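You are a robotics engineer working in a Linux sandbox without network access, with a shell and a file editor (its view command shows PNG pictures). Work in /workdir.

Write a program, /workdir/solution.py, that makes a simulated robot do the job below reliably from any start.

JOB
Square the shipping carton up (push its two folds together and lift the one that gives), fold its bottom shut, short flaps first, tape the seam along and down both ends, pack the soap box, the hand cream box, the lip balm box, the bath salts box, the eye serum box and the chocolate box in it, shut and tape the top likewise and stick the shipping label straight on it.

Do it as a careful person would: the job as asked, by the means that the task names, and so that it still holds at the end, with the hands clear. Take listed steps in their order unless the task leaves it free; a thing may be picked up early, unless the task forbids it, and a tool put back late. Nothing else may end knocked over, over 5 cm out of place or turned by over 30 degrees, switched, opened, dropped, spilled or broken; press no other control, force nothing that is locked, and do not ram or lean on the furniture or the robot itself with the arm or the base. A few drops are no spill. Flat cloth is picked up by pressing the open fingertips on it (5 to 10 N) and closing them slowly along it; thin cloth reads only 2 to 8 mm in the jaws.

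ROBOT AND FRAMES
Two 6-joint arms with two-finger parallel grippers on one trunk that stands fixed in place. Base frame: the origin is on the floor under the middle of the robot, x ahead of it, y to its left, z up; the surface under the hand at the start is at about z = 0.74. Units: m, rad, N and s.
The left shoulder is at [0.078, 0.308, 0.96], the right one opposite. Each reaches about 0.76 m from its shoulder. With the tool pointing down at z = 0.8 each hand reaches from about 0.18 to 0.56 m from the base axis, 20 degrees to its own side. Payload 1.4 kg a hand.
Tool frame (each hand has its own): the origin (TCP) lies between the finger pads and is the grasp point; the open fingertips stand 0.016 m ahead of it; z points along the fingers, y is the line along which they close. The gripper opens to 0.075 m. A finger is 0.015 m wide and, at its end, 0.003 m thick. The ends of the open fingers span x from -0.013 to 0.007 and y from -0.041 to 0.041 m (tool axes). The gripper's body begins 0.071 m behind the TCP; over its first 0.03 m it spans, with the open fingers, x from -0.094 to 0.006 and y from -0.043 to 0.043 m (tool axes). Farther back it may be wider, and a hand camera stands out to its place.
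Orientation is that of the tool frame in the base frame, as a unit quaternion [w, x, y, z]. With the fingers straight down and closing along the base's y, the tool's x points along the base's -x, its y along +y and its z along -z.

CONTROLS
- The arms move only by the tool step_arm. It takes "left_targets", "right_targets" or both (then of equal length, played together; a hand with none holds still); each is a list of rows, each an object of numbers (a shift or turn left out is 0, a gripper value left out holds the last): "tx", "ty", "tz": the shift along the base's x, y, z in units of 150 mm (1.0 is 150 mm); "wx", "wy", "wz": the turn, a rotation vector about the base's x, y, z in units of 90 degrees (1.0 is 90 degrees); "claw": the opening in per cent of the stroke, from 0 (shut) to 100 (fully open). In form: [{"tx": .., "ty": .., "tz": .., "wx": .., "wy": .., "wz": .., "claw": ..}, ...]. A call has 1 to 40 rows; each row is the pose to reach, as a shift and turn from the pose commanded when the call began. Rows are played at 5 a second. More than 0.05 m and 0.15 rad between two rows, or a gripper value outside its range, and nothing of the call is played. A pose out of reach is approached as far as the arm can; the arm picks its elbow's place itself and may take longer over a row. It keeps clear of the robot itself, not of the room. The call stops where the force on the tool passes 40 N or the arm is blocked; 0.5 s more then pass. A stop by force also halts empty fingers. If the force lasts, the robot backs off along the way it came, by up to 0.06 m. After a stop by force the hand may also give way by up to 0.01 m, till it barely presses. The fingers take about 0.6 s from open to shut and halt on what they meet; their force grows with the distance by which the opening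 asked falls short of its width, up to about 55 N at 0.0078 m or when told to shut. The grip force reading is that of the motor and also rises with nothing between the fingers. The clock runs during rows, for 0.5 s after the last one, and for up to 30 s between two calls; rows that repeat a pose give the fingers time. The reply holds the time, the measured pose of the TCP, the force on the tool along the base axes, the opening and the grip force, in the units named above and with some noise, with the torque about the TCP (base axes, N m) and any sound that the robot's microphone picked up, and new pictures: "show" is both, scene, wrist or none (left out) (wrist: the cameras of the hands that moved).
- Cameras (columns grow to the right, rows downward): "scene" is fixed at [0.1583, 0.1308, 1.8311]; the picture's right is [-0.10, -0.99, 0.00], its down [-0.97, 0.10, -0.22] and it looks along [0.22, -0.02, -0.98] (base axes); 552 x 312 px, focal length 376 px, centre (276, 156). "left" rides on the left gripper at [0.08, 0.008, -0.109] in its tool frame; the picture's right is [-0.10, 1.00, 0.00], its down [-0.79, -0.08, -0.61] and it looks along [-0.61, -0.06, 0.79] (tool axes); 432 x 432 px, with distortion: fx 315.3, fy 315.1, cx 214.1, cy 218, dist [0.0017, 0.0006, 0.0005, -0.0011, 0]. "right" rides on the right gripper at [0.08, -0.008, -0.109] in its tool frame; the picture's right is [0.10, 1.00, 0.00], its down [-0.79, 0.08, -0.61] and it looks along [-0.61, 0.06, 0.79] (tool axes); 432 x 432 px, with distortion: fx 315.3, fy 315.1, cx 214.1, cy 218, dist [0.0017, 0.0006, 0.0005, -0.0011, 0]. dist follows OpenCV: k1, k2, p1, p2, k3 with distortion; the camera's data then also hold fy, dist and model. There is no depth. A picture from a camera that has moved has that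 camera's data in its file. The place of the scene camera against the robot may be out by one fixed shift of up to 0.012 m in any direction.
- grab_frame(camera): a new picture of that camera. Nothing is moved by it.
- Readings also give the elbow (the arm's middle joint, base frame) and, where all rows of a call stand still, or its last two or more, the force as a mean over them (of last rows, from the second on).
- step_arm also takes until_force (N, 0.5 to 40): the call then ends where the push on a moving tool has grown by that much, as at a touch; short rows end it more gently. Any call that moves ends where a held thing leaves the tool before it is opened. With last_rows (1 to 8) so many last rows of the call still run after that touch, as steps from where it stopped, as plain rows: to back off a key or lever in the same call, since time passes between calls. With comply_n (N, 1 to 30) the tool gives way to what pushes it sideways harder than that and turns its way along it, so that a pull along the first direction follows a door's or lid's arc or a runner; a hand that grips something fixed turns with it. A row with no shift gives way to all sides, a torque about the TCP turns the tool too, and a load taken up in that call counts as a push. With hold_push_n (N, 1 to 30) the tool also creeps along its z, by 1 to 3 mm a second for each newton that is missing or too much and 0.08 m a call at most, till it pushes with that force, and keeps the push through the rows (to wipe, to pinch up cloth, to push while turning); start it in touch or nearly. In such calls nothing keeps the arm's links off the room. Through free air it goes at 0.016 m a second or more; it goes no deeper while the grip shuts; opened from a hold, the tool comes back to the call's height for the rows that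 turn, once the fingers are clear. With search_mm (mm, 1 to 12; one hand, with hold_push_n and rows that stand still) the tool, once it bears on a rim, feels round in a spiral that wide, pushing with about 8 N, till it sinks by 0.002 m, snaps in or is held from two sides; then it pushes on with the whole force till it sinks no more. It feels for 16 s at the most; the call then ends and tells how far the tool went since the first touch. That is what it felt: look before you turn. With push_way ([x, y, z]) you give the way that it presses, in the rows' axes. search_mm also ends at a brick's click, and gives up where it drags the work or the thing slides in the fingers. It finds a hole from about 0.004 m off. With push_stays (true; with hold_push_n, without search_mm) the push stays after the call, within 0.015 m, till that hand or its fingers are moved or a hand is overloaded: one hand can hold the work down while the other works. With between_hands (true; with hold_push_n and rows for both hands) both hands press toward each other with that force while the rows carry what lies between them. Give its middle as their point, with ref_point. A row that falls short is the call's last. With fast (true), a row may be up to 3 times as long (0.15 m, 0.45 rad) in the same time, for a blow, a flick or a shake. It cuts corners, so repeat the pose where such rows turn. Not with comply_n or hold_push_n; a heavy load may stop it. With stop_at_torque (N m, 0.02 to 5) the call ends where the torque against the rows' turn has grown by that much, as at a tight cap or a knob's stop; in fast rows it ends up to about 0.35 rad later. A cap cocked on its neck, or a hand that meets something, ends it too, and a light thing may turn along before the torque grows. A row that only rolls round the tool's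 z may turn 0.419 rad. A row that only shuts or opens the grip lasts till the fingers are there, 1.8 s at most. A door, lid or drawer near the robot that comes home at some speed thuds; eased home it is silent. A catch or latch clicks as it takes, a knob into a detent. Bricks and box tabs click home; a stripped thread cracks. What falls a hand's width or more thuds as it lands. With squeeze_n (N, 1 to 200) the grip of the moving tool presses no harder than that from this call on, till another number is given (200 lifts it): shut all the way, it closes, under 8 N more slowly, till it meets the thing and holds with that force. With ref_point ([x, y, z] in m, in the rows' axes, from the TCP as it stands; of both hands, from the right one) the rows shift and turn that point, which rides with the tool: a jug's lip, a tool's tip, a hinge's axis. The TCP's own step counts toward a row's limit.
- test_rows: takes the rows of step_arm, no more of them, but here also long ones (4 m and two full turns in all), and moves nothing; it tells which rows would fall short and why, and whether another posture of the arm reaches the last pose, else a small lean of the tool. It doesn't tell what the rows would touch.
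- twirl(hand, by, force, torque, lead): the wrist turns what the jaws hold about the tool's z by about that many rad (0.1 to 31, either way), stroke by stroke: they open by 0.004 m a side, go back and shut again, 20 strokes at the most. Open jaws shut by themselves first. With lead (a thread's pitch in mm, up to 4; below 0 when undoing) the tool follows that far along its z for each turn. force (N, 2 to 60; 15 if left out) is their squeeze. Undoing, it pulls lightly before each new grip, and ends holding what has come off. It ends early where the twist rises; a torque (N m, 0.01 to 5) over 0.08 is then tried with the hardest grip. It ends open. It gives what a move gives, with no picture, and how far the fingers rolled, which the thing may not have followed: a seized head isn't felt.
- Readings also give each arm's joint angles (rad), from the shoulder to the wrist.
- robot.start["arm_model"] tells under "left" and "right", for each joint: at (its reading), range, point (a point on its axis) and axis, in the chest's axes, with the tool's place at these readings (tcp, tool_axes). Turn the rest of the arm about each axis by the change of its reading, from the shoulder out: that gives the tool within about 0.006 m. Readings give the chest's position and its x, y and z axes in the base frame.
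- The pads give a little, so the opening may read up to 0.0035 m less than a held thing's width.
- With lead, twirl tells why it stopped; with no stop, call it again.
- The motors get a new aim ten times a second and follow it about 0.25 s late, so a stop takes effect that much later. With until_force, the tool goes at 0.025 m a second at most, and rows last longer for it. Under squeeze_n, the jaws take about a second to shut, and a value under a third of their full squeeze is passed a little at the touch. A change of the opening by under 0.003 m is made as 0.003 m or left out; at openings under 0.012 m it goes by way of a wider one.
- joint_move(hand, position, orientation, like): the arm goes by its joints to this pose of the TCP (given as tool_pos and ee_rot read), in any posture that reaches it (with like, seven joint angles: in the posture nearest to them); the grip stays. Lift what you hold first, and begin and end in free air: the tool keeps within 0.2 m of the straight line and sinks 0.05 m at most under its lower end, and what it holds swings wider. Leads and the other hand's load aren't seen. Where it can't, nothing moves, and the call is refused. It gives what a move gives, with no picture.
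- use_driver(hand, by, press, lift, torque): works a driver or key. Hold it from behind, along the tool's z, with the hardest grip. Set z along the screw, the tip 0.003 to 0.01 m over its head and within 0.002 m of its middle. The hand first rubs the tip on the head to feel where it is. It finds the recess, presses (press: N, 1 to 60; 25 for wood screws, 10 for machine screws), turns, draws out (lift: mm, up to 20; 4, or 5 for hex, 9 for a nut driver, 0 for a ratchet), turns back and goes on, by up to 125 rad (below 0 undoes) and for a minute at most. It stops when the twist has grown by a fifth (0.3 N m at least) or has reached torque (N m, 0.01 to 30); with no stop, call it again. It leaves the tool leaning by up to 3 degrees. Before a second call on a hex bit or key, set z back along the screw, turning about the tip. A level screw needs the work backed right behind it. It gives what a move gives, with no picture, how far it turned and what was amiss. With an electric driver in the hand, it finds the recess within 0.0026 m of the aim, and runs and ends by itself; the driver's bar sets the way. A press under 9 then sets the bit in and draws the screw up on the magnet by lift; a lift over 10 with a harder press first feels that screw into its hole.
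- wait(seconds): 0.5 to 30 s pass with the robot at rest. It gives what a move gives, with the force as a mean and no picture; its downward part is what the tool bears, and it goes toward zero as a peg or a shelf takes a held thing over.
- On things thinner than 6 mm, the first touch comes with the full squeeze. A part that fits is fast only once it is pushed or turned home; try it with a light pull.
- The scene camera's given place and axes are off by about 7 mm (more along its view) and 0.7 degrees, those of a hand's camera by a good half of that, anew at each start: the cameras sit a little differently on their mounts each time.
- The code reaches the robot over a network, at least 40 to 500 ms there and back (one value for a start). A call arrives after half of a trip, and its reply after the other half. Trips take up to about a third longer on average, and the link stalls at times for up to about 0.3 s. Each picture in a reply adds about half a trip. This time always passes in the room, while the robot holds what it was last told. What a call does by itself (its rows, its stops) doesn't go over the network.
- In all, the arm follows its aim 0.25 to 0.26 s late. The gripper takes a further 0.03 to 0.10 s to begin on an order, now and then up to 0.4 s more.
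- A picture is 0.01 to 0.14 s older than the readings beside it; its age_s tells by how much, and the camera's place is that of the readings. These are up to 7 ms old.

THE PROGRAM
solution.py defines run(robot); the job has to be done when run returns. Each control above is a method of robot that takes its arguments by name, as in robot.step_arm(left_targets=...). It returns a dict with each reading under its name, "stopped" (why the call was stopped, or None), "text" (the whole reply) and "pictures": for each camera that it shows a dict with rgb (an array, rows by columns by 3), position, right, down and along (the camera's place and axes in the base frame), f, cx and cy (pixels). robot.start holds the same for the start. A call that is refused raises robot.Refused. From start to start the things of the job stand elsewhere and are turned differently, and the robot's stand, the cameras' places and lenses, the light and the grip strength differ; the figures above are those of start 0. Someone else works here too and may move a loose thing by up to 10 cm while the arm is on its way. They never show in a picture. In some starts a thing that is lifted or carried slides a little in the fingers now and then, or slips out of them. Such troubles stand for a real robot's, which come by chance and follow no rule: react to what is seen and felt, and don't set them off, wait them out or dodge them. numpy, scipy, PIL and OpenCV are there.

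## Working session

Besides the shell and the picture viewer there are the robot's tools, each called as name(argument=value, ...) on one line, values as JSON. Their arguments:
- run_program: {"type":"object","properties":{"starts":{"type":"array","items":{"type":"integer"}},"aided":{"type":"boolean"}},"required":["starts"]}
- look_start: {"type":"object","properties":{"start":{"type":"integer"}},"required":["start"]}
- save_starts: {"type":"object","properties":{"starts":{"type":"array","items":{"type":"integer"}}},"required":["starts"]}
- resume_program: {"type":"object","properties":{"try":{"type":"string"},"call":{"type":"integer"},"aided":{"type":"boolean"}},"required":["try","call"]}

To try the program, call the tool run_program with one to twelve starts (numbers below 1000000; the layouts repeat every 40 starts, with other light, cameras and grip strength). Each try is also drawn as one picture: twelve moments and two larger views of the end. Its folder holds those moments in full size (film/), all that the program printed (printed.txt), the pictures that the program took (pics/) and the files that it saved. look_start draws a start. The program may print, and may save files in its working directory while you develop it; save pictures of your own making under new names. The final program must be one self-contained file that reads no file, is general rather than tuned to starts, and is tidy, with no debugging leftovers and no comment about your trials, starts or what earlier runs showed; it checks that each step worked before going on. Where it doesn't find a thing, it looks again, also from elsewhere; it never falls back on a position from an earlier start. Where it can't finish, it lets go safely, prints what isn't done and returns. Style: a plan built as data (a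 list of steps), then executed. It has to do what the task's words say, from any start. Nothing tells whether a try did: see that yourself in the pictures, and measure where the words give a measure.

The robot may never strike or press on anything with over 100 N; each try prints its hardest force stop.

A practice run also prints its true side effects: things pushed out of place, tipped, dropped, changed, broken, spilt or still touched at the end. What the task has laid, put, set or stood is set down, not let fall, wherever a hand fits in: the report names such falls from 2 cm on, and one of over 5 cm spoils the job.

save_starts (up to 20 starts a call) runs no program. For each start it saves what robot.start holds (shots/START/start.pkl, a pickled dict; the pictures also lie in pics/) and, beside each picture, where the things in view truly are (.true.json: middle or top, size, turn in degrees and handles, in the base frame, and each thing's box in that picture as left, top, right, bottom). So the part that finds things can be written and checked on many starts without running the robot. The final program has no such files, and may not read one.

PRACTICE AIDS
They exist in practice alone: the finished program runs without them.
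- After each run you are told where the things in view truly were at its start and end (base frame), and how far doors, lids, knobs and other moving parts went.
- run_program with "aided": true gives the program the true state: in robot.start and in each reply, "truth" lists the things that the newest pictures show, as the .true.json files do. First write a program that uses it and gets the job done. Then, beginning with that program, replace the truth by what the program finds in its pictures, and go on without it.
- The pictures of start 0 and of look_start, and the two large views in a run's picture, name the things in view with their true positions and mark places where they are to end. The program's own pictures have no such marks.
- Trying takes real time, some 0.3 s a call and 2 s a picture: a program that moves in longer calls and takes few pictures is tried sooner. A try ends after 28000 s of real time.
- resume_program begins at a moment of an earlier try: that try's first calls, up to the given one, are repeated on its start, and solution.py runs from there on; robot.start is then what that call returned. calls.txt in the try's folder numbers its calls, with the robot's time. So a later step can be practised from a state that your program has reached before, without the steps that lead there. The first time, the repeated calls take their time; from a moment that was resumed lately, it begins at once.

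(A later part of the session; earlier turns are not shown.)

```bash
cd /workdir; cat src/c_vision.py src/d_things.py
```

```text
# ---------------------------------------------------------------- seeing

Colour = namedtuple("Colour", "hue width weakest strongest")
Fit = namedtuple("Fit", "x share count")
CORNERS = np.array([(i, j, k) for i in (0, 1) for j in (0, 1) for k in (0, 1)], float)


def block(low, high):
    return V(*low) + CORNERS * (V(*high) - V(*low))


class View:
    """A hand camera's picture, with hue and saturation taken against the grey of hand and table."""

    def __init__(self, picture, arm, q, claimed):
        self.arm, self.q = arm, q
        p, R = claimed
        axes = Rotation.from_matrix(np.array([picture[k] for k in ("right", "down", "along")]).T).as_matrix()
        self.mount = R.T @ (V(*picture["position"]) - p), R.T @ axes
        self.focal, self.centre = V(picture["f"], picture.get("fy", picture["f"])), V(picture["cx"], picture["cy"])
        logs = np.log(cv2.GaussianBlur(picture["rgb"].astype(np.float32), (0, 0), 0.7) + 6)
        self.light = np.exp(logs.mean(-1)) - 6
        chroma = logs[..., ::2] - logs[..., 1:2]
        grey = np.median(chroma[-32:].reshape(-1, 2), 0) + V(-0.015, 0.015)
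        plain = (np.linalg.norm(chroma - grey, axis=-1) < 0.08) & (self.light > 100)
        if plain.sum() > 3000:
            grey = np.median(chroma[plain], 0)
        chroma -= grey
        self.saturation = np.linalg.norm(chroma, axis=-1)
        self.hue = np.degrees(np.arctan2(chroma[..., 1], chroma[..., 0]))

    def camera(self, error=None):
        error = self.arm.error if error is None else error
        p, R = self.arm.pose(self.q, error)
        return p + R @ (self.mount[0] + error[12:15]), R @ rotation(error[15:18]) @ self.mount[1]

    def project(self, points, camera=None):
        position, axes = camera or self.camera()
        local = (points - position) @ axes
        return local[..., :2] / np.maximum(local[..., 2:], 0.02) * self.focal + self.centre

    def on_level(self, pixel, z):
        """Where the ray through this pixel meets that height."""
        position, axes = self.camera()
        ray = axes @ np.r_[(pixel - self.centre) / self.focal, 1]
        return position + ray * (z - position[2]) / min(ray[2], -0.05)

    def masked(self, image):
        """The image with NaN where the open fingers hide the view."""
        image = image.astype(np.float32)
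        if self.arm.shade is not None:
            image[self.arm.shade] = np.nan
        return image

    def showing(self, colour):
        """For each pixel, from 0 to 1, whether it has this colour."""
        off = np.abs(wrap(self.hue - colour.hue))
        return self.masked(ramp(off, 1.3 * colour.width, 0.7 * colour.width)
                           * ramp(self.saturation, 0.5 * colour.weakest, 1.5 * colour.weakest)
                           * ramp(self.saturation, 1.1 * colour.strongest, 0.9 * colour.strongest))

    def showing_pale(self, colour):
        """The same, with the patches next to it that are so bright that their colour is washed out."""
        image = self.showing(colour)
        around = cv2.medianBlur(np.uint8(np.clip(self.light, 0, 255)), 121)
        near = cv2.dilate(cv2.erode(np.uint8(image > 0.5), np.ones((3, 3))), np.ones((35, 35)))
        return np.maximum(image, np.float32(near * ramp(self.light - around, 10, 30) * ramp(self.light, 205, 225)))

    def sample(self, image, points):
        """The image's values where these points show; NaN where they are not in view."""
        pixels = self.project(np.reshape(points, (-1, 1, 3))).astype(np.float32)
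        return cv2.remap(image, pixels, None, cv2.INTER_LINEAR, borderValue=np.nan)[:, 0]


def raster(solids, shape, scale=1.0):
    """The silhouette of projected convex solids."""
    mask = np.zeros(shape, np.uint8)
    for corners in np.round(((np.clip(solids, -4000, 4000) + 0.5) * scale - 0.5) * 16).astype(np.int32):
        cv2.fillConvexPoly(mask, cv2.convexHull(corners), 1, shift=4)
    return mask


def between(solids, samples):
    k, i, j = samples[:, :3].astype(int).T
    return mix(solids[k, i], solids[k, j], samples[:, 3:4])


def outline(solids, shape, gap):
    """Samples along a silhouette; each is a solid, two of its corners, a share, and the outward normal."""
    samples = [np.zeros((0, 6))]
    for k, corners in enumerate(solids):
        hull = cv2.convexHull(corners.astype(np.float32), returnPoints=False)[:, 0]
        for i, j in zip(hull, np.roll(hull, -1)):
            way = corners[j] - corners[i]
            count = int(np.linalg.norm(way) / gap)
            if 0 < count < 500:
                normal = unit(V(way[1], -way[0]))
                normal *= np.sign(normal @ (corners[i] - corners.mean(0)) + 1e-9)
                samples.append(np.c_[np.tile([k, i, j], (count, 1)), (np.arange(count) + 0.5) / count,
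                                     np.tile(normal, (count, 1))])
    samples = np.vstack(samples)
    pixels = between(solids, samples)
    samples = samples[((pixels > 4) & (pixels < V(*shape[::-1]) - 5)).all(1)]
    outside = np.round(between(solids, samples) + 1.6 * samples[:, 4:]).astype(int)
    return samples[raster(solids, shape)[outside[:, 1], outside[:, 0]] == 0]


def edges(image, pixels, normals, reach):
    """Along each normal: how far off the best step out of the colour is, whether there is one, and whether in view."""
    if not len(pixels):
        return np.zeros(0), np.zeros(0, bool), np.zeros(0, bool)
    width, size = 3, 2 * reach + 1
    ways = np.arange(-reach - width, reach + width + 1)
    places = (pixels[:, None] + ways[None, :, None] * normals[:, None]).astype(np.float32)
    values = cv2.remap(image, places, None, cv2.INTER_LINEAR, borderValue=np.nan)
    steps = sum(values[:, width - k:width - k + size] - values[:, width + k:width + k + size]
                for k in range(1, width + 1)) / width
    in_view, steps, rows = ~np.isnan(steps[:, reach]), np.nan_to_num(steps), np.arange(len(pixels))
    best = (steps * (1 - 0.3 * np.abs(np.arange(size) - reach) / reach)).argmax(1)
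    around = np.clip(best[:, None] + np.arange(-2, 3), 0, size - 1)
    weights = np.maximum(steps[rows[:, None], around] - 0.5 * steps[rows, best][:, None], 0) + 1e-9
    return (around * weights).sum(1) / weights.sum(1) - reach, steps[rows, best] > 0.45, in_view


def fit_outline(x, mean, spread, scene, images, reaches, gap=7, slack=2.5, more=lambda x: np.zeros(0)):
    """Fit x so that the solids scene(x), projected into each image, have that image's outline.

    mean and spread are the prior; more(x) gives further misses, in pixels; misses within slack count as hits.
    """
    x, share, count = V(*x), 0.0, 0
    for reach in reaches:
        found, in_view = [], 0
        for solids, image in zip(scene(x), images):
            samples = outline(solids, image.shape, gap)
            pixels, normals = between(solids, samples), samples[:, 4:]
            offsets, good, seen = edges(image, pixels, normals, reach)
            found.append((samples[good], ((pixels * normals).sum(1) + offsets)[good]))
            in_view += seen.sum()

        def misses(at):
            return np.concatenate([(between(solids, samples) * samples[:, 4:]).sum(1) - goal
                                   for solids, (samples, goal) in zip(scene(at), found)] + [more(at)])

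        miss, scale, change = misses(x), max(1.0, reach / 4), np.zeros(len(x))
        J = np.stack([(misses(x + 1e-3 * way) - miss) * 1e3 for way in np.diag(spread)], 1)
        for _ in range(6):
            weights = 0.25 / (scale + (miss + J @ change) ** 2 / scale) ** 2
            weights[len(miss) - len(more(x)):] = 0.5
            change = -np.linalg.solve(J.T @ (weights[:, None] * J) + np.eye(len(x)),
                                      J.T @ (weights * miss) + (x - mean) / spread)
        x = x + change * spread
        count = int((np.abs(miss + J @ change) < slack).sum())
        share = count / max(in_view, 1)
    return Fit(x, share, count)


def fit_area(seeds, steps, scene, images):
    """The x, near the best of the seeds, whose silhouette covers most of the colour and least else."""
    gains = [cv2.resize(np.nan_to_num(2 * image - 1), None, fx=0.25, fy=0.25, interpolation=cv2.INTER_AREA)
             for image in images]

    def score(x):
        return sum((gain * raster(solids, gain.shape, 0.25)).sum() for solids, gain in zip(scene(x), gains))

    x = max((V(*seed) for seed in seeds), key=score)
    ways = [way for way in np.vstack([np.diag(steps), -np.diag(steps)]) if way.any()]
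    best = score(x)
    for scale in (1, 0.5, 0.25, 0.125):
        for _ in range(12):
            before = best
            for way in ways:
                trial = score(x + scale * way)
                if trial > best:
                    x, best = x + scale * way, trial
            if best == before:
                break
    return x


def blobs(views, images, z, region, least=60):
    """Middles, at this height, of the biggest patches of a colour within (x0, x1, y0, y1)."""
    found = []
    for view, image in zip(views, images):
        _, _, stats, middles = cv2.connectedComponentsWithStats((image > 0.5).astype(np.uint8))
        for area, middle in zip(stats[1:, cv2.CC_STAT_AREA], middles[1:]):
            if area > least:
                x, y, _ = view.on_level(middle, z)
                if region[0] < x < region[1] and region[2] < y < region[3]:
                    found.append((area, x, y))
    return [(x, y) for _, x, y in sorted(found, reverse=True)[:8]]


def locate(views, images, solids, seeds, steps, spread, gap=5, slack=2.5, setback=0.0):
    """Fit the parameters of solids(x) to these images, coarsely from the seeds and then finely."""
    if not len(seeds):
        return Fit(None, 0.0, 0)
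    cameras = [(position - setback * axes[:, 2], axes) for position, axes in (view.camera() for view in views)]

    def scene(x):
        shape = solids(x)
        return [view.project(shape, camera) for view, camera in zip(views, cameras)]

    x = fit_area(seeds, steps, scene, images)
    return fit_outline(x, x, V(*spread), scene, images, (12, 8, 5, round(slack + 1.5)), gap, slack)


def fingertips(views):
    """What the open fingers hide in these views, and the pixels of their two tips."""
    brightest = np.max([view.light for view in views], 0)
    _, labels = cv2.connectedComponents((brightest < 0.62 * np.median(brightest[:150])).astype(np.uint8))
    shade = np.isin(labels, [labels[310, 70], labels[310, 370], labels[420, 216]]) & (labels > 0)
    p, R = views[0].arm.pose(views[0].q)
    tips = []
    for column, row in views[0].project(FINGERTIPS @ R.T + p).astype(int):
        rows, columns = np.nonzero(shade[row - 28:row + 28, column - 25:column + 25])
        if not len(rows) or rows.min() == 0:
            raise Trouble("the fingertips do not stand out in the pictures")
        tips.append((column - 25 + columns[rows < rows.min() + 3].mean(), row - 28 + rows.min()))
    return cv2.dilate(shade.astype(np.uint8), np.ones((9, 9))) > 0, np.array(tips)


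def gap(a, b):
    """How far two convex solids are apart, seen from above; below zero where they overlap."""
    hulls = [cv2.convexHull(np.float32(solid[:, :2]))[:, 0] for solid in (a, b)]
    sides = np.vstack([np.roll(hull, -1, 0) - hull for hull in hulls])
    normals = sides[:, ::-1] * (1, -1) / np.linalg.norm(sides, axis=1, keepdims=True)
    p, q = (hull @ normals.T for hull in hulls)
    return np.maximum(p.min(0) - q.max(0), q.min(0) - p.max(0)).max()


# ---------------------------------------------------------------- the things

CARD = Colour(-58, 16, 0.19, 0.62)
FINGERTIPS = np.array([(0.005, -0.04, 0.016), (0.005, 0.04, 0.016)])
CARD_THICKNESS = 0.0035


def flat_panel(y0, y1, z0, z1, half):
    corners = block((-half, y0, TABLE), (half, y1, TABLE + CARD_THICKNESS))
    corners[:, 2] += np.where(CORNERS[:, 1] > 0, z1, z0)
    return corners


# The flat carton: each wall, and the same again with its two flaps.  Its folds are at y = -0.185 and 0.185.
FLAT = np.array([flat_panel(y0 + inset, y1 - inset, z0, z1, half)
                 for y0, y1, z0, z1, flaps in ((-0.035, 0.185, 0, 0, 0.1235), (-0.185, -0.035, 0.005, 0, 0.1192),
                                               (0.035, 0.185, 0.006, 0.0035, 0.1192),
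                                               (-0.185, 0.035, 0.006, 0.006, 0.1235))
                 for inset, half in ((-0.001, 0.048), (0.0028, flaps))])


def find_flat(views):
    images = [view.showing(CARD) for view in views]
    seeds = [(x, y, yaw) for x, y in blobs(views, images, TABLE, (0.15, 0.7, -0.4, 0.4), 1500)
             for yaw in (-45, -20, 0, 20, 45)]
    return locate(views, images, lambda x: Place(*x).carry(FLAT), seeds, (0.03, 0.03, 10), (0.05, 0.05, 20), gap=7)


def fit_arms(views, flat):
    """Both arms' errors and the flat carton's place, from its outline in all these views."""
    arms = {view.arm.name: view.arm for view in views}
    size, tips = len(ERROR_SPREAD), {}
    for hand, arm in arms.items():
        arm.error = np.zeros(size)
        own = [view for view in views if view.arm is arm]
        arm.shade, pixels = fingertips(own)
        tips[hand] = own[0], pixels

    def error(x, hand):
        return x[3:].reshape(2, size)[HANDS.index(hand)]

    def scene(x):
        shape = Place(*x[:3]).carry(FLAT)
        return [view.project(shape, view.camera(error(x, view.arm.name))) for view in views]

    def other_misses(x):
        """The fingertips have to show where they do, and straight ahead the TCP is about where it is read."""
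        misses = []
        for hand, (view, pixels) in tips.items():
            arm = arms[hand]
            p, R = arm.pose(view.q, error(x, hand))
            misses += list(view.project(FINGERTIPS @ R.T + p, view.camera(error(x, hand))) - pixels)
            misses.append((arm.pose(AHEAD, error(x, hand))[0] - arm.chain(AHEAD)[0]) / 0.002)
        return np.concatenate(misses)

    mean = np.r_[flat[:3], np.zeros(2 * size)]
    fit = fit_outline(mean, mean, np.r_[0.1, 0.1, 30, ERROR_SPREAD, ERROR_SPREAD], scene,
                      [view.showing(CARD) for view in views], (50, 40, 25, 15, 8, 5, 4), more=other_misses)
    for hand, arm in arms.items():
        arm.error = error(fit.x, hand)
    return fit


# The standing carton in its own axes: y runs along the seam, the far side is at +x.
HALF_LENGTH, HALF_WIDTH = 0.11, 0.075
HINGE_BOTTOM_UP, HINGE_TOP_UP, FLAP = 0.911, 0.838, 0.075
# lying is 1 where the bottom faces the robot and -1 where it faces away; hinge is the height of the upper flaps' creases.
Carton = namedtuple("Carton", "place skew flaps lying hinge", defaults=[0, HINGE_BOTTOM_UP])


def carton_solids(x, hinge, lying=0):
    """Walls and upper flaps for x: place, skew, and how far the left, right, far and near flaps lean in."""
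    along, across = V(0, 1, 0), Rz(x[3]) @ V(1, 0, 0)
    sides = ((HALF_LENGTH * along, across, HALF_WIDTH, 0.004), (-HALF_LENGTH * along, -across, HALF_WIDTH, 0.004),
             (HALF_WIDTH * across, -along, HALF_LENGTH, 0), (-HALF_WIDTH * across, along, HALF_LENGTH, 0))
    u, v, w = (CORNERS * V(2, CARD_THICKNESS, 1) - V(1, CARD_THICKNESS / 2, 0)).T[:, :, None]
    solids = []
    for (middle, way, half, lower), lean in zip(sides, x[4:]):
        out = V(-way[1], way[0], 0)
        pivot = middle + CARD_THICKNESS / 2 * out + (hinge - lower) * UP
        solids.append(pivot + u * (half + 0.002) * way + v * out + w * (TABLE - pivot[2]) * UP)
        rise, face = cosd(lean) * UP - sind(lean) * out, cosd(lean) * out + sind(lean) * UP
        solids.append(pivot + u * (half - 0.002) * way + v * face + w * FLAP * rise)
    if hinge == HINGE_TOP_UP:
        solids.append(block((-HALF_WIDTH, -HALF_LENGTH, TABLE), (HALF_WIDTH, HALF_LENGTH, TABLE + CARD_THICKNESS)))
    solids = np.array(solids)
    if lying:
        solids = (solids - 0.8635 * UP) @ Ry(90 * lying) + (TABLE + HALF_WIDTH * across[0] + CARD_THICKNESS) * UP
    return Place(*x[:3]).carry(solids)


def find_carton(views, expected, far=False):
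    """The opened carton, looked for near where and how it is expected, or else far around."""
    images = [view.showing(CARD) for view in views]
    loose = expected.hinge == HINGE_BOTTOM_UP
    mean = V(*expected.place[:3], expected.skew * loose, *expected.flaps)
    shifts, turns = ((-0.1, -0.05, 0, 0.05, 0.1), (-60, -30, 0, 30, 60, 90)) if far else ((0,), (0,))
    seeds = [mean + V(x, y, yaw, 0, 0, 0, 0, 0) for x in shifts for y in shifts for yaw in turns]
    return locate(views, images, lambda x: carton_solids(x, expected.hinge, expected.lying), seeds,
                  (0.015, 0.015, 8, 0, 0, 0, 0, 0), (0.02, 0.02, 15, 5 if loose else 0.3, 12, 12, 12, 12), slack=4.5, setback=0.005)


Box = namedtuple("Box", "name length width height colour")
BOXES = [Box("soap box", 0.078, 0.052, 0.028, Colour(11, 24, 0.075, 0.45)),
         Box("hand cream box", 0.095, 0.040, 0.030, Colour(-131, 20, 0.13, 2)),
         Box("lip balm box", 0.072, 0.030, 0.024, Colour(-83, 11, 0.3, 2)),
         Box("bath salts box", 0.075, 0.050, 0.032, Colour(61, 20, 0.13, 2)),
         Box("eye serum box", 0.085, 0.032, 0.032, Colour(139, 18, 0.14, 2)),
         Box("chocolate box", 0.085, 0.054, 0.022, Colour(5, 16, 0.36, 3))]


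def box_solid(box):
    return block((-box.length / 2, -box.width / 2, 0), (box.length / 2, box.width / 2, box.height))


def find_box(views, box, region, raised=0):
    """Place of a box that lies flat within (x0, x1, y0, y1), with its length along its own x."""
    images = [view.showing_pale(box.colour) for view in views]
    floor = TABLE + raised
    solid = box_solid(box)[None] + floor * UP
    seeds = [(x, y, yaw) for x, y in blobs(views, images, floor + 0.7 * box.height, region)
             for yaw in range(-75, 91, 15)]
    return locate(views, images, lambda x: Place(*x).carry(solid), seeds, (0.008, 0.008, 8), (0.02, 0.02, 20), gap=4)


def disc(x, y, radius, z):
    angles = np.arange(8) * math.pi / 4
    return np.c_[x + radius * np.cos(angles), y + radius * np.sin(angles), np.full(8, z)]


# The tape gun in its own axes, as it lies on its side: x runs from the butt to the roller.
GUN_BLUE = Colour(134, 18, 0.22, 2)
GUN_LEVEL = 0.766
GUN_HANDLE, GUN_HUB = block((-0.152, -0.028, 0.7515), (-0.025, -0.008, 0.7825)), disc(0.035, 0.011, 0.0368, 0.7914)
GUN_ROLL = np.vstack([disc(0.035, 0.011, 0.06, z) for z in (TABLE, 0.792)])
GUN_NOSE = block((0.05, -0.062, TABLE), (0.155, -0.012, 0.792))
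ROLLER, BUTT, GUN_MIDDLE = V(0.142, -0.049, 0), V(-0.153, -0.018, 0), V(0.01, 0, 0)
ROLLER_RADIUS, GUN_WEIGHT = 0.012, 4.3


def find_gun(views, region):
    images = [view.showing(GUN_BLUE) for view in views]
    solids = np.array([GUN_HANDLE, GUN_HUB])
    seeds = [(*(V(x, y, 0) - Rz(yaw) @ solid.mean(0))[:2], yaw) for x, y in blobs(views, images, 0.785, region, 300)
             for solid in solids for yaw in range(-110, 61, 10)]
    return locate(views, images, lambda x: Place(*x).carry(solids), seeds, (0.01, 0.01, 5), (0.02, 0.02, 20))


LABEL_LEVEL = 0.815
LABEL = block((-0.057, -0.038, 0), (0.057, 0.038, 0.0001))
FEEDER = block((-0.06, -0.058, TABLE), (0.085, 0.058, LABEL_LEVEL))


def label_image(view):
    """What is plain and nearly as bright as the brightest, with the print filled in."""
    plain = view.saturation < 0.14
    top = np.percentile(view.light[plain], 99)
    white = np.nan_to_num(view.masked(ramp(view.light, 0.74 * top, 0.9 * top) * plain))
    return view.masked(cv2.morphologyEx(white, cv2.MORPH_CLOSE, np.ones((9, 9))))


def find_label(views, region, z=LABEL_LEVEL, yaw=0):
    images = [label_image(view) for view in views]
    seeds = [(x, y, yaw + turn) for x, y in blobs(views, images, z, region, 500) for turn in range(-60, 61, 15)]
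    solid = LABEL[None] + z * UP
    return locate(views, images, lambda x: Place(*x).carry(solid), seeds, (0.01, 0.01, 6), (0.02, 0.02, 20))
```

```bash
cd /workdir; cat src/f_fold.py src/h_turn.py
```

```text
# ---------------------------------------------------------------- making up the carton

FOLD = 0.185
LONG_FLAP_FOLDED = 40


def slant(hand, yaw, pitch, lean, roll=0):
    """Fingers pointing down, but ahead by pitch and towards the other hand by lean."""
    return Rz(yaw) @ Ry(-pitch) @ Rx(-SIDE[hand] * lean) @ Rz(SIDE[hand] * roll) @ DOWN


def both(pose, **extra):
    """A stage in which each hand has the aim pose(hand, side)."""
    return {hand: pose(hand, SIDE[hand]) for hand in HANDS} | extra


def shut(stage):
    return {hand: stage[hand]._replace(claw=0) for hand in HANDS if hand in stage}


def make_room(job, grip):
    """Nudge aside what lies so near a fold that a slanted finger would land on it."""
    flat, stages = job.flat, [{}, {"step": 0.008}, {"step": 0.006}, {}, {"step": 0.03}]
    things = {"left": [job.boxes[box.name].carry(box_solid(box)) for box in BOXES],
              "right": [job.gun.carry(GUN_ROLL), job.gun.carry(GUN_HANDLE)]}
    for hand, room in (("left", 0.054), ("right", 0.04)):
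        side, R = SIDE[hand], slant(hand, flat.yaw, 18, -12)
        lane = flat.carry(block((grip - 0.018, side * FOLD, 0), (grip + 0.03, side * (FOLD + room - 0.003), 0)))
        if min(gap(lane, thing) for thing in things[hand]) < 0:
            for stage, (y, z) in zip(stages, ((-0.008, 0.78), (-0.008, 0.757), (room, 0.755), (0.01, 0.757), (0.01, 0.83))):
                stage[hand] = aim(flat(grip, side * (FOLD + y), z), R)
    if stages[0]:
        job.rig.swing(**{hand: target.shifted(0.07 * UP) for hand, target in shut(stages[0]).items()})
        job.rig.move(*stages, step=0.02)


def folding_spot(job):
    return job.spot._replace(y=max(job.spot.y, job.gun.y + 0.215))


def square_up(job):
    """Push the folds together, lift the one that gives, open the sleeve past square and lay it on its long wall."""
    if job.carton:
        look_for_flat(job)
    rig, flat, goal = job.rig, job.flat, Place(0.425, folding_spot(job).y, 0)
    grip = np.clip(0.31 - min(flat(0, FOLD)[0], flat(0, -FOLD)[0]), -0.015, 0.025)
    job.carton = Carton(goal, 0, (0, 0, 0, 0), 1)
    make_room(job, grip)
    start = {"left": slant("left", flat.yaw, 15, 35), "right": slant("right", flat.yaw, 20, 6)}

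    def beside(z, **extra):
        return both(lambda hand, side: aim(flat(grip, side * (FOLD + 0.013), z), start[hand]), **extra)

    rig.swing(**shut(beside(0.85)))
    rig.move(beside(0.76, step=0.025), beside(0.73, step=0.005))
    floor = {hand: rig.point(hand)[2] for hand in HANDS}
    if max(floor.values()) > TABLE + 0.01:
        raise Trouble("a finger did not get down to the table")

    def push(force, lift, down, out=0, **extra):
        left = flat(grip, FOLD + 0.002 + out, floor["left"] + lift)
        right = flat(grip, -FOLD - 0.002 - out, floor["right"] + 0.001)
        way = unit(right - left)
        return {"left": aim(left, start["left"], force * way - down * UP),
                "right": aim(right, start["right"], -force * way - UP), **extra}

    def opened(front, end, force, step=0.015, out=0, up=0):
        """The front wall and the right end wall rise by these angles from the corner that stays on the table."""
        share = ramp(max(front + end, 2 * end), 35, 150)
        corner = Place(*flat(grip, -0.035)[:2], flat.yaw).towards(Place(*goal(grip, -0.112)[:2], 0), share)
        left = corner(0, 0.2215 * cosd(front) + out, floor["left"] + 0.2215 * sind(front) + up)
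        right = corner(0, -0.151 * cosd(end) - out, floor["right"] + 0.149 * sind(end) + up / 3)
        way = force * unit(right - left)
        return {"left": aim(left, slant("left", corner.yaw, 15 - 5 * share, 35 + 10 * share), way),
                "right": aim(right, slant("right", corner.yaw, 20 - 10 * share, 6 + 39 * share), -way), "step": step}

    rig.move(push(0, 0.003, 0, 0.011), push(3, 0.002, 0), push(3, 0, 5, hold=2))
    rig.move(push(21, 0, 3, hold=2), push(21, 0.022, 0, step=0.006, hold=2), opened(11, 4, 21, 0.008),
             opened(11, 12, 15, 0.008), opened(10, 25, 11, 0.008), opened(15, 42, 7))
    rig.move(opened(27, 58, 5), opened(38, 78, 5), opened(42, 93, 6), opened(42, 93, 8))
    rig.wait(10)
    rig.move(opened(42, 93, 5), opened(30, 90, 3), opened(18, 87, 1), opened(7, 86, 0, out=0.006),
             opened(7, 86, 0, out=0.03), opened(7, 86, 0, 0.03, out=0.05, up=0.22))


def is_square(job):
    look_at_carton(job)
    return abs(job.carton.skew) < 20


def flap_pinch(job, place, hand, side, roll, lean, rise=90, bend=None):
    """A pinch on the far or the near long flap, with the carton's open end risen so far from the level."""
    half, skew = (HINGE_BOTTOM_UP + FLAP - TABLE) / 2, job.carton.skew
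    body = place.axes @ Ry(rise - 90)
    flap = Ry(-side * job.carton.flaps[side < 0:][2] if bend is None else bend)
    middle = place(z=TABLE + half * sind(rise) + (HALF_WIDTH + CARD_THICKNESS) * cosd(rise))
    hinge = side * (HALF_WIDTH + 0.002) * Rz(skew)[:, 0] + (job.hinge - TABLE - half) * UP
    return aim(middle + body @ (hinge + flap @ V(0, 0, 0.056)), body @ flap @ slant(hand, 0, 0, lean, roll), ref=ZERO)


def backed(target, by, claw=None):
    return target.shifted(-by * target.R[:, 2])._replace(claw=claw)


def carry_by_flap(job, ways, path):
    """Take the pinch that suits the arms best, and follow path(way) with it."""
    rig = job.rig
    way = max(ways, key=lambda way: min(rig.arms[way[0]].margin(backed(target, 0.02)) for target in path(way)))
    hand, (first, *further) = way[0], path(way)
    rig.swing(**{other: rig.home(other) for other in HANDS} | {hand: backed(first, 0.065, STROKE)})
    rig.go(hand, first, step=0.02)
    rig.move({hand: further[0]._replace(claw=0), "hold": 4})
    if rig.opening(hand) < 0.0008:
        raise Trouble("the flap is not between the fingers")
    rig.go(hand, *further[1:], step=0.015)
    rig.grip(hand, 0.04)
    rig.go(hand, backed(further[-1], 0.07), step=0.02)


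def stand_up(job):
    """Pinch the upper bottom flap of the lying sleeve, and tip the sleeve up by it."""
    place, goal = job.carton.place, folding_spot(job)

    def path(way):
        bent = flap_pinch(job, place, *way, 0, 30)
        return [bent.shifted(-0.016 * UP), bent] + [
            flap_pinch(job, place.towards(goal, ramp(rise, 25, 90)), *way, rise, 5).shifted(lift * UP)
            for rise, lift in ((25, 0.02), (40, 0.035), (60, 0.035), (75, 0.03), (90, 0.025), (90, 0.01), (90, 0.001))]

    if job.carton.lying:
        job.guesses = [job.carton._replace(place=goal, lying=0), job.carton]
        carry_by_flap(job, itertools.product(HANDS, [1], [-90], (25, 35)), path)
    else:
        haul(job, goal)


def is_at(job, goal):
    return job.carton.place.distance(goal) < 0.015 and abs(job.carton.place.yaw - goal.yaw) < 5


def haul(job, goal):
    """Slide the standing carton to the goal by one of its upright long flaps."""
    def path(way):
        return [flap_pinch(job, place.towards(goal, share), *way).shifted(lift * UP)
                for share, lift in ((0, 0), (0, 0), (0.1, 0.003), (0.5, 0.003), (0.9, 0.003), (1, 0))]

    place, sides = job.carton.place, [side for side, lean in zip((1, -1), job.carton.flaps[2:]) if lean < 30]
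    if sides and not is_at(job, goal):
        job.guesses = [job.carton._replace(place=goal), job.carton]
        carry_by_flap(job, itertools.product(HANDS, sides, (-90, 90), (5, 25)), path)


def keep_at_spot(job):
    """Haul the carton back if it has got far from where it is worked at."""
    goal = folding_spot(job)
    if job.carton.place.distance(goal) > 0.035 or abs(job.carton.place.yaw - goal.yaw) > 12:
        haul(job, goal)
        look_at_carton(job)


def ready_to_fold(job):
    look_at_carton(job)
    return not job.carton.lying and is_at(job, folding_spot(job))


def fold_short_flaps(job):
    """Fold both short flaps in well past level and hold them there, so that they stay about level."""
    keep_at_spot(job)
    expect_flaps(job, (85, 85) + job.carton.flaps[2:])
    rig, place = job.rig, job.carton.place

    def pressed(angle, force, out=0, up=0, **extra):
        def pose(hand, side):
            rise, face = V(0, -side * sind(angle), cosd(angle)), V(0, side * cosd(angle), sind(angle))
            point = place(*(V(0, side * HALF_LENGTH, job.hinge + up) + 0.052 * rise + (0.008 + out) * face))
            R = slant(hand, place.yaw, 25 - 0.08 * max(angle, 0), np.interp(angle, (0, 90, 135), (45, 35, 27)))
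            return aim(point, R, -force * place.axes @ (face if angle > 0 else V(0, side, 0)))
        return both(pose, **extra)

    if min(job.carton.flaps[:2]) < -15:
        outside = both(lambda hand, side: pressed(-80, 0, 0.015)[hand].shifted(0.03 * side * place.axes[:, 1]))
        rig.swing(**shut(both(lambda hand, side: outside[hand].shifted(0.09 * UP))))
        rig.move(outside | {"step": 0.02}, pressed(-80, 0, 0.015), pressed(-70, 8, hold=2), pressed(-50, 8), pressed(-25, 6))
    else:
        rig.swing(**shut(pressed(0, 0, 0.07, 0.03)))
        rig.move(pressed(0, 0, 0.02, step=0.03), pressed(0, 0))
    rig.move(*(pressed(angle, 6) for angle in (0, 30, 60, 90, 115, 135)))
    rig.wait(12)
    depth = job.hinge - max(rig.point(hand)[2] for hand in HANDS)
    rig.move(*(pressed(angle, 0) for angle in (110, 80, 50, 20)), pressed(0, 0, 0.05, 0.05), step=0.02)
    look_at_carton(job)
    if depth < 0.03:
        raise Trouble("a short flap did not go far enough down")


def fold_long_flaps(job):
    """Crease the near flap and then the far one; each time the other hand keeps the carton from sliding.

    On its way down a long flap catches on the short flaps' edges, and slides over them under a steady push.
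    """
    keep_at_spot(job)
    expect_flaps(job, (85, 85, 50, 50))
    rig, place, hinge, more = job.rig, job.carton.place, job.hinge, job.failures

    def flap(hand, angle, force, out, up, aside):
        side = SIDE[hand]
        rise, face = V(-side * sind(angle), 0, cosd(angle)), V(side * cosd(angle), 0, sind(angle))
        point = V(side * HALF_WIDTH, side * aside, hinge + up) + (0.005 + out) * face
        if hand == "left":
            return aim(place(*point + 0.052 * rise), slant(hand, place.yaw, 14 + 60 * aside, 52, -25), -force * place.axes @ face)
        lever, pitch, lean = (np.interp(angle, (0, 55, 90), values) for values in ((0.057, 0.053, 0.048), (45, 42, 33), (35, 32, 22)))
        return aim(place(*point + lever * rise), slant(hand, place.yaw, pitch, lean, 10), -force * place.axes @ face)

    def flaps(far, near, far_force=0, near_force=0, out=0, up=0, aside=0, **extra):
        return {"left": flap("left", far, far_force, out, up, aside), "right": flap("right", near, near_force, out, up, aside), **extra}

    def wall(across=0, out=0, up=0):
        return aim(place(-HALF_WIDTH - 0.008 - out, 0, hinge + up - 0.02), slant("right", place.yaw, 38, 32, 55),
                   place.axes @ V(across, 0, 0))

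    def hooked(angle, force=0, out=0, **extra):
        """The flat of the left fingers lies across the far flap's edge, so that it cannot slip over it."""
        share, rise, face = ramp(angle, 40, 62), Ry(-angle) @ UP, Ry(-max(angle, 48)) @ V(1, 0, 0)
        point = place(*(V(HALF_WIDTH, mix(-0.022, -0.012, share), hinge) + mix(FLAP, 0.057, share) * rise + (0.005 + out) * face))
        R = slant("left", place.yaw, np.interp(angle, (30, 90), (35, 12)), 45, -90)
        return {"left": aim(point, R, -force * place.axes @ face, mix(V(-0.005, -0.01, -0.024), TIP, share)),
                "right": wall(force * face[0]), **extra}

    def is_past_the_catch():
        return (rig.point("left") - rig.point("right")) @ place.axes[:, 0] < 0.101

    clear = {"left": hooked(0, 0, 0.03)["left"].shifted(V(0, 0.12, 0.04)), "right": wall(0, 0.03, 0.1)}
    if job.carton.flaps[3] < LONG_FLAP_FOLDED:
        rig.swing(**shut(flaps(0, 0, out=0.025, up=0.05, aside=0.17)))
        rig.move(flaps(0, 0, out=0.03, up=0.012, aside=0.12, step=0.03), flaps(0, 0, out=0.03, up=0.012, step=0.025),
                 flaps(0, 0, out=0.005), flaps(3, 3, 5, 5), flaps(15, 18, 7, 7), flaps(20, 30, 7.5, 7.5))
        for force in np.arange(8.5, 13, 0.4):
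            rig.move(flaps(20, 42, 7.5, force, hold=4))
            if is_past_the_catch():
                rig.move(flaps(20, 55, 5.5, 10, hold=2), flaps(18, 70, 3.5, 10), flaps(15, 88, 0.5, 11))
                rig.wait(5)
                rig.move(flaps(12, 88), flaps(10, 60), step=0.015)
                break
        rig.move(flaps(0, 35, out=0.02))
    else:
        rig.swing(**shut(clear))
    if job.carton.flaps[2] < LONG_FLAP_FOLDED:
        rig.move(hooked(0, 0, 0.02, right=wall(0, 0.02, 0.05)), {"right": wall(0, 0.015)}, hooked(0), step=0.015)
        rig.move(hooked(10, 7), hooked(28, 8), hooked(42, 9 + more, hold=10), hooked(52, 11 + more, hold=3),
                 hooked(62, 11 + more, hold=2), hooked(75, 10), hooked(88, 12), may_stop=True)
        rig.wait(5)
        rig.move(hooked(88), hooked(65, right=wall(0, 0.015)), hooked(45, 0, 0.015, right=wall(0, 0.02, 0.03)))
    rig.move(clear, step=0.03)


def long_flaps_folded(job):
    look_at_carton(job)
    return min(job.carton.flaps[2:]) > LONG_FLAP_FOLDED


# ---------------------------------------------------------------- turning the carton over

def turn_over(job):
    """Two quarter turns about the length: the open left fingers turn one end, the right fingertip is the pivot."""
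    look_at_carton(job)
    rig, half = job.rig, HALF_LENGTH + CARD_THICKNESS

    def pose(place, z, turn, force=0, out=0, **extra):
        way = place.axes[:, 1]
        R = place.axes @ Ry(turn - 232) @ Rx(-128) @ Rz(90) @ DOWN
        return {"left": aim(place(0, half + out, z), R, -force * way, V(0.007, 0, 0.016), 0.05),
                "right": aim(place(0, -half - 0.002 - out, z), slant("right", place.yaw, 20, 45), force * way, claw=0), **extra}

    first, middle, last = job.carton.place, job.spot._replace(yaw=6), job.spot._replace(yaw=10)
    rig.swing(**pose(first, 0.92, 0, out=0.06))
    for start, end, heights in ((first, middle, (0.845, 0.895, 0.8185)), (middle, last, (0.8185, 0.872, 0.811))):
        low, high, down = heights
        rig.move(pose(start, low, 0, out=0.02, step=0.03), pose(start, low, 0), pose(start, low, 0, 8, hold=2),
                 pose(start, low + 0.02, 0, 8),
                 *(pose(start.towards(end, share), z, 90 * share, 8, step=0.02) for share, z in
                   ((0.15, high - 0.01), (0.35, high), (0.55, high), (0.8, high - 0.02), (1, down + 0.015))),
                 pose(end, down - 0.004, 90, 8, step=0.005), pose(end, down - 0.002, 90), pose(end, down, 90, out=0.02))
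    rig.move(pose(last, 0.93, 62, out=0.07), step=0.03)
    job.hinge, job.carton = HINGE_TOP_UP, Carton(last, 0, (0, 0, 0, 0))
    look_at_carton(job)


def spread_short_flaps(job):
    """Bend the short top flaps outwards, so that a hand fits into the carton."""
    rig, place = job.rig, job.carton.place

    def pressed(angle, force, out=0, up=0, **extra):
        def pose(hand, side):
            rise, face = V(0, side * sind(angle), cosd(angle)), V(0, -side * cosd(angle), sind(angle))
            point = place(*(V(0, side * HALF_LENGTH, job.hinge + up) + 0.052 * rise + (0.004 + out) * face))
            return aim(point, slant(hand, place.yaw, 15, np.interp(angle, (60, 115), (14, 22))), -force * place.axes @ face)
        return both(pose, **extra)

    rig.swing(**shut(pressed(0, 0, 0.025, 0.06)))
    rig.move(pressed(0, 0, 0.02, step=0.02), pressed(0, 0),
             *(pressed(angle, force) for angle, force in ((10, 4), (30, 5), (60, 6), (90, 6), (115, 6))))
    rig.wait(8)
    rig.move(pressed(115, 0), pressed(90, 0), pressed(60, 0), pressed(40, 0, 0.005), pressed(30, 0, 0.01, 0.04), step=0.015)


def short_flaps_spread(job):
    look_at_carton(job, (-66, -66, 0, 0))
    return max(job.carton.flaps[:2]) < -45
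```

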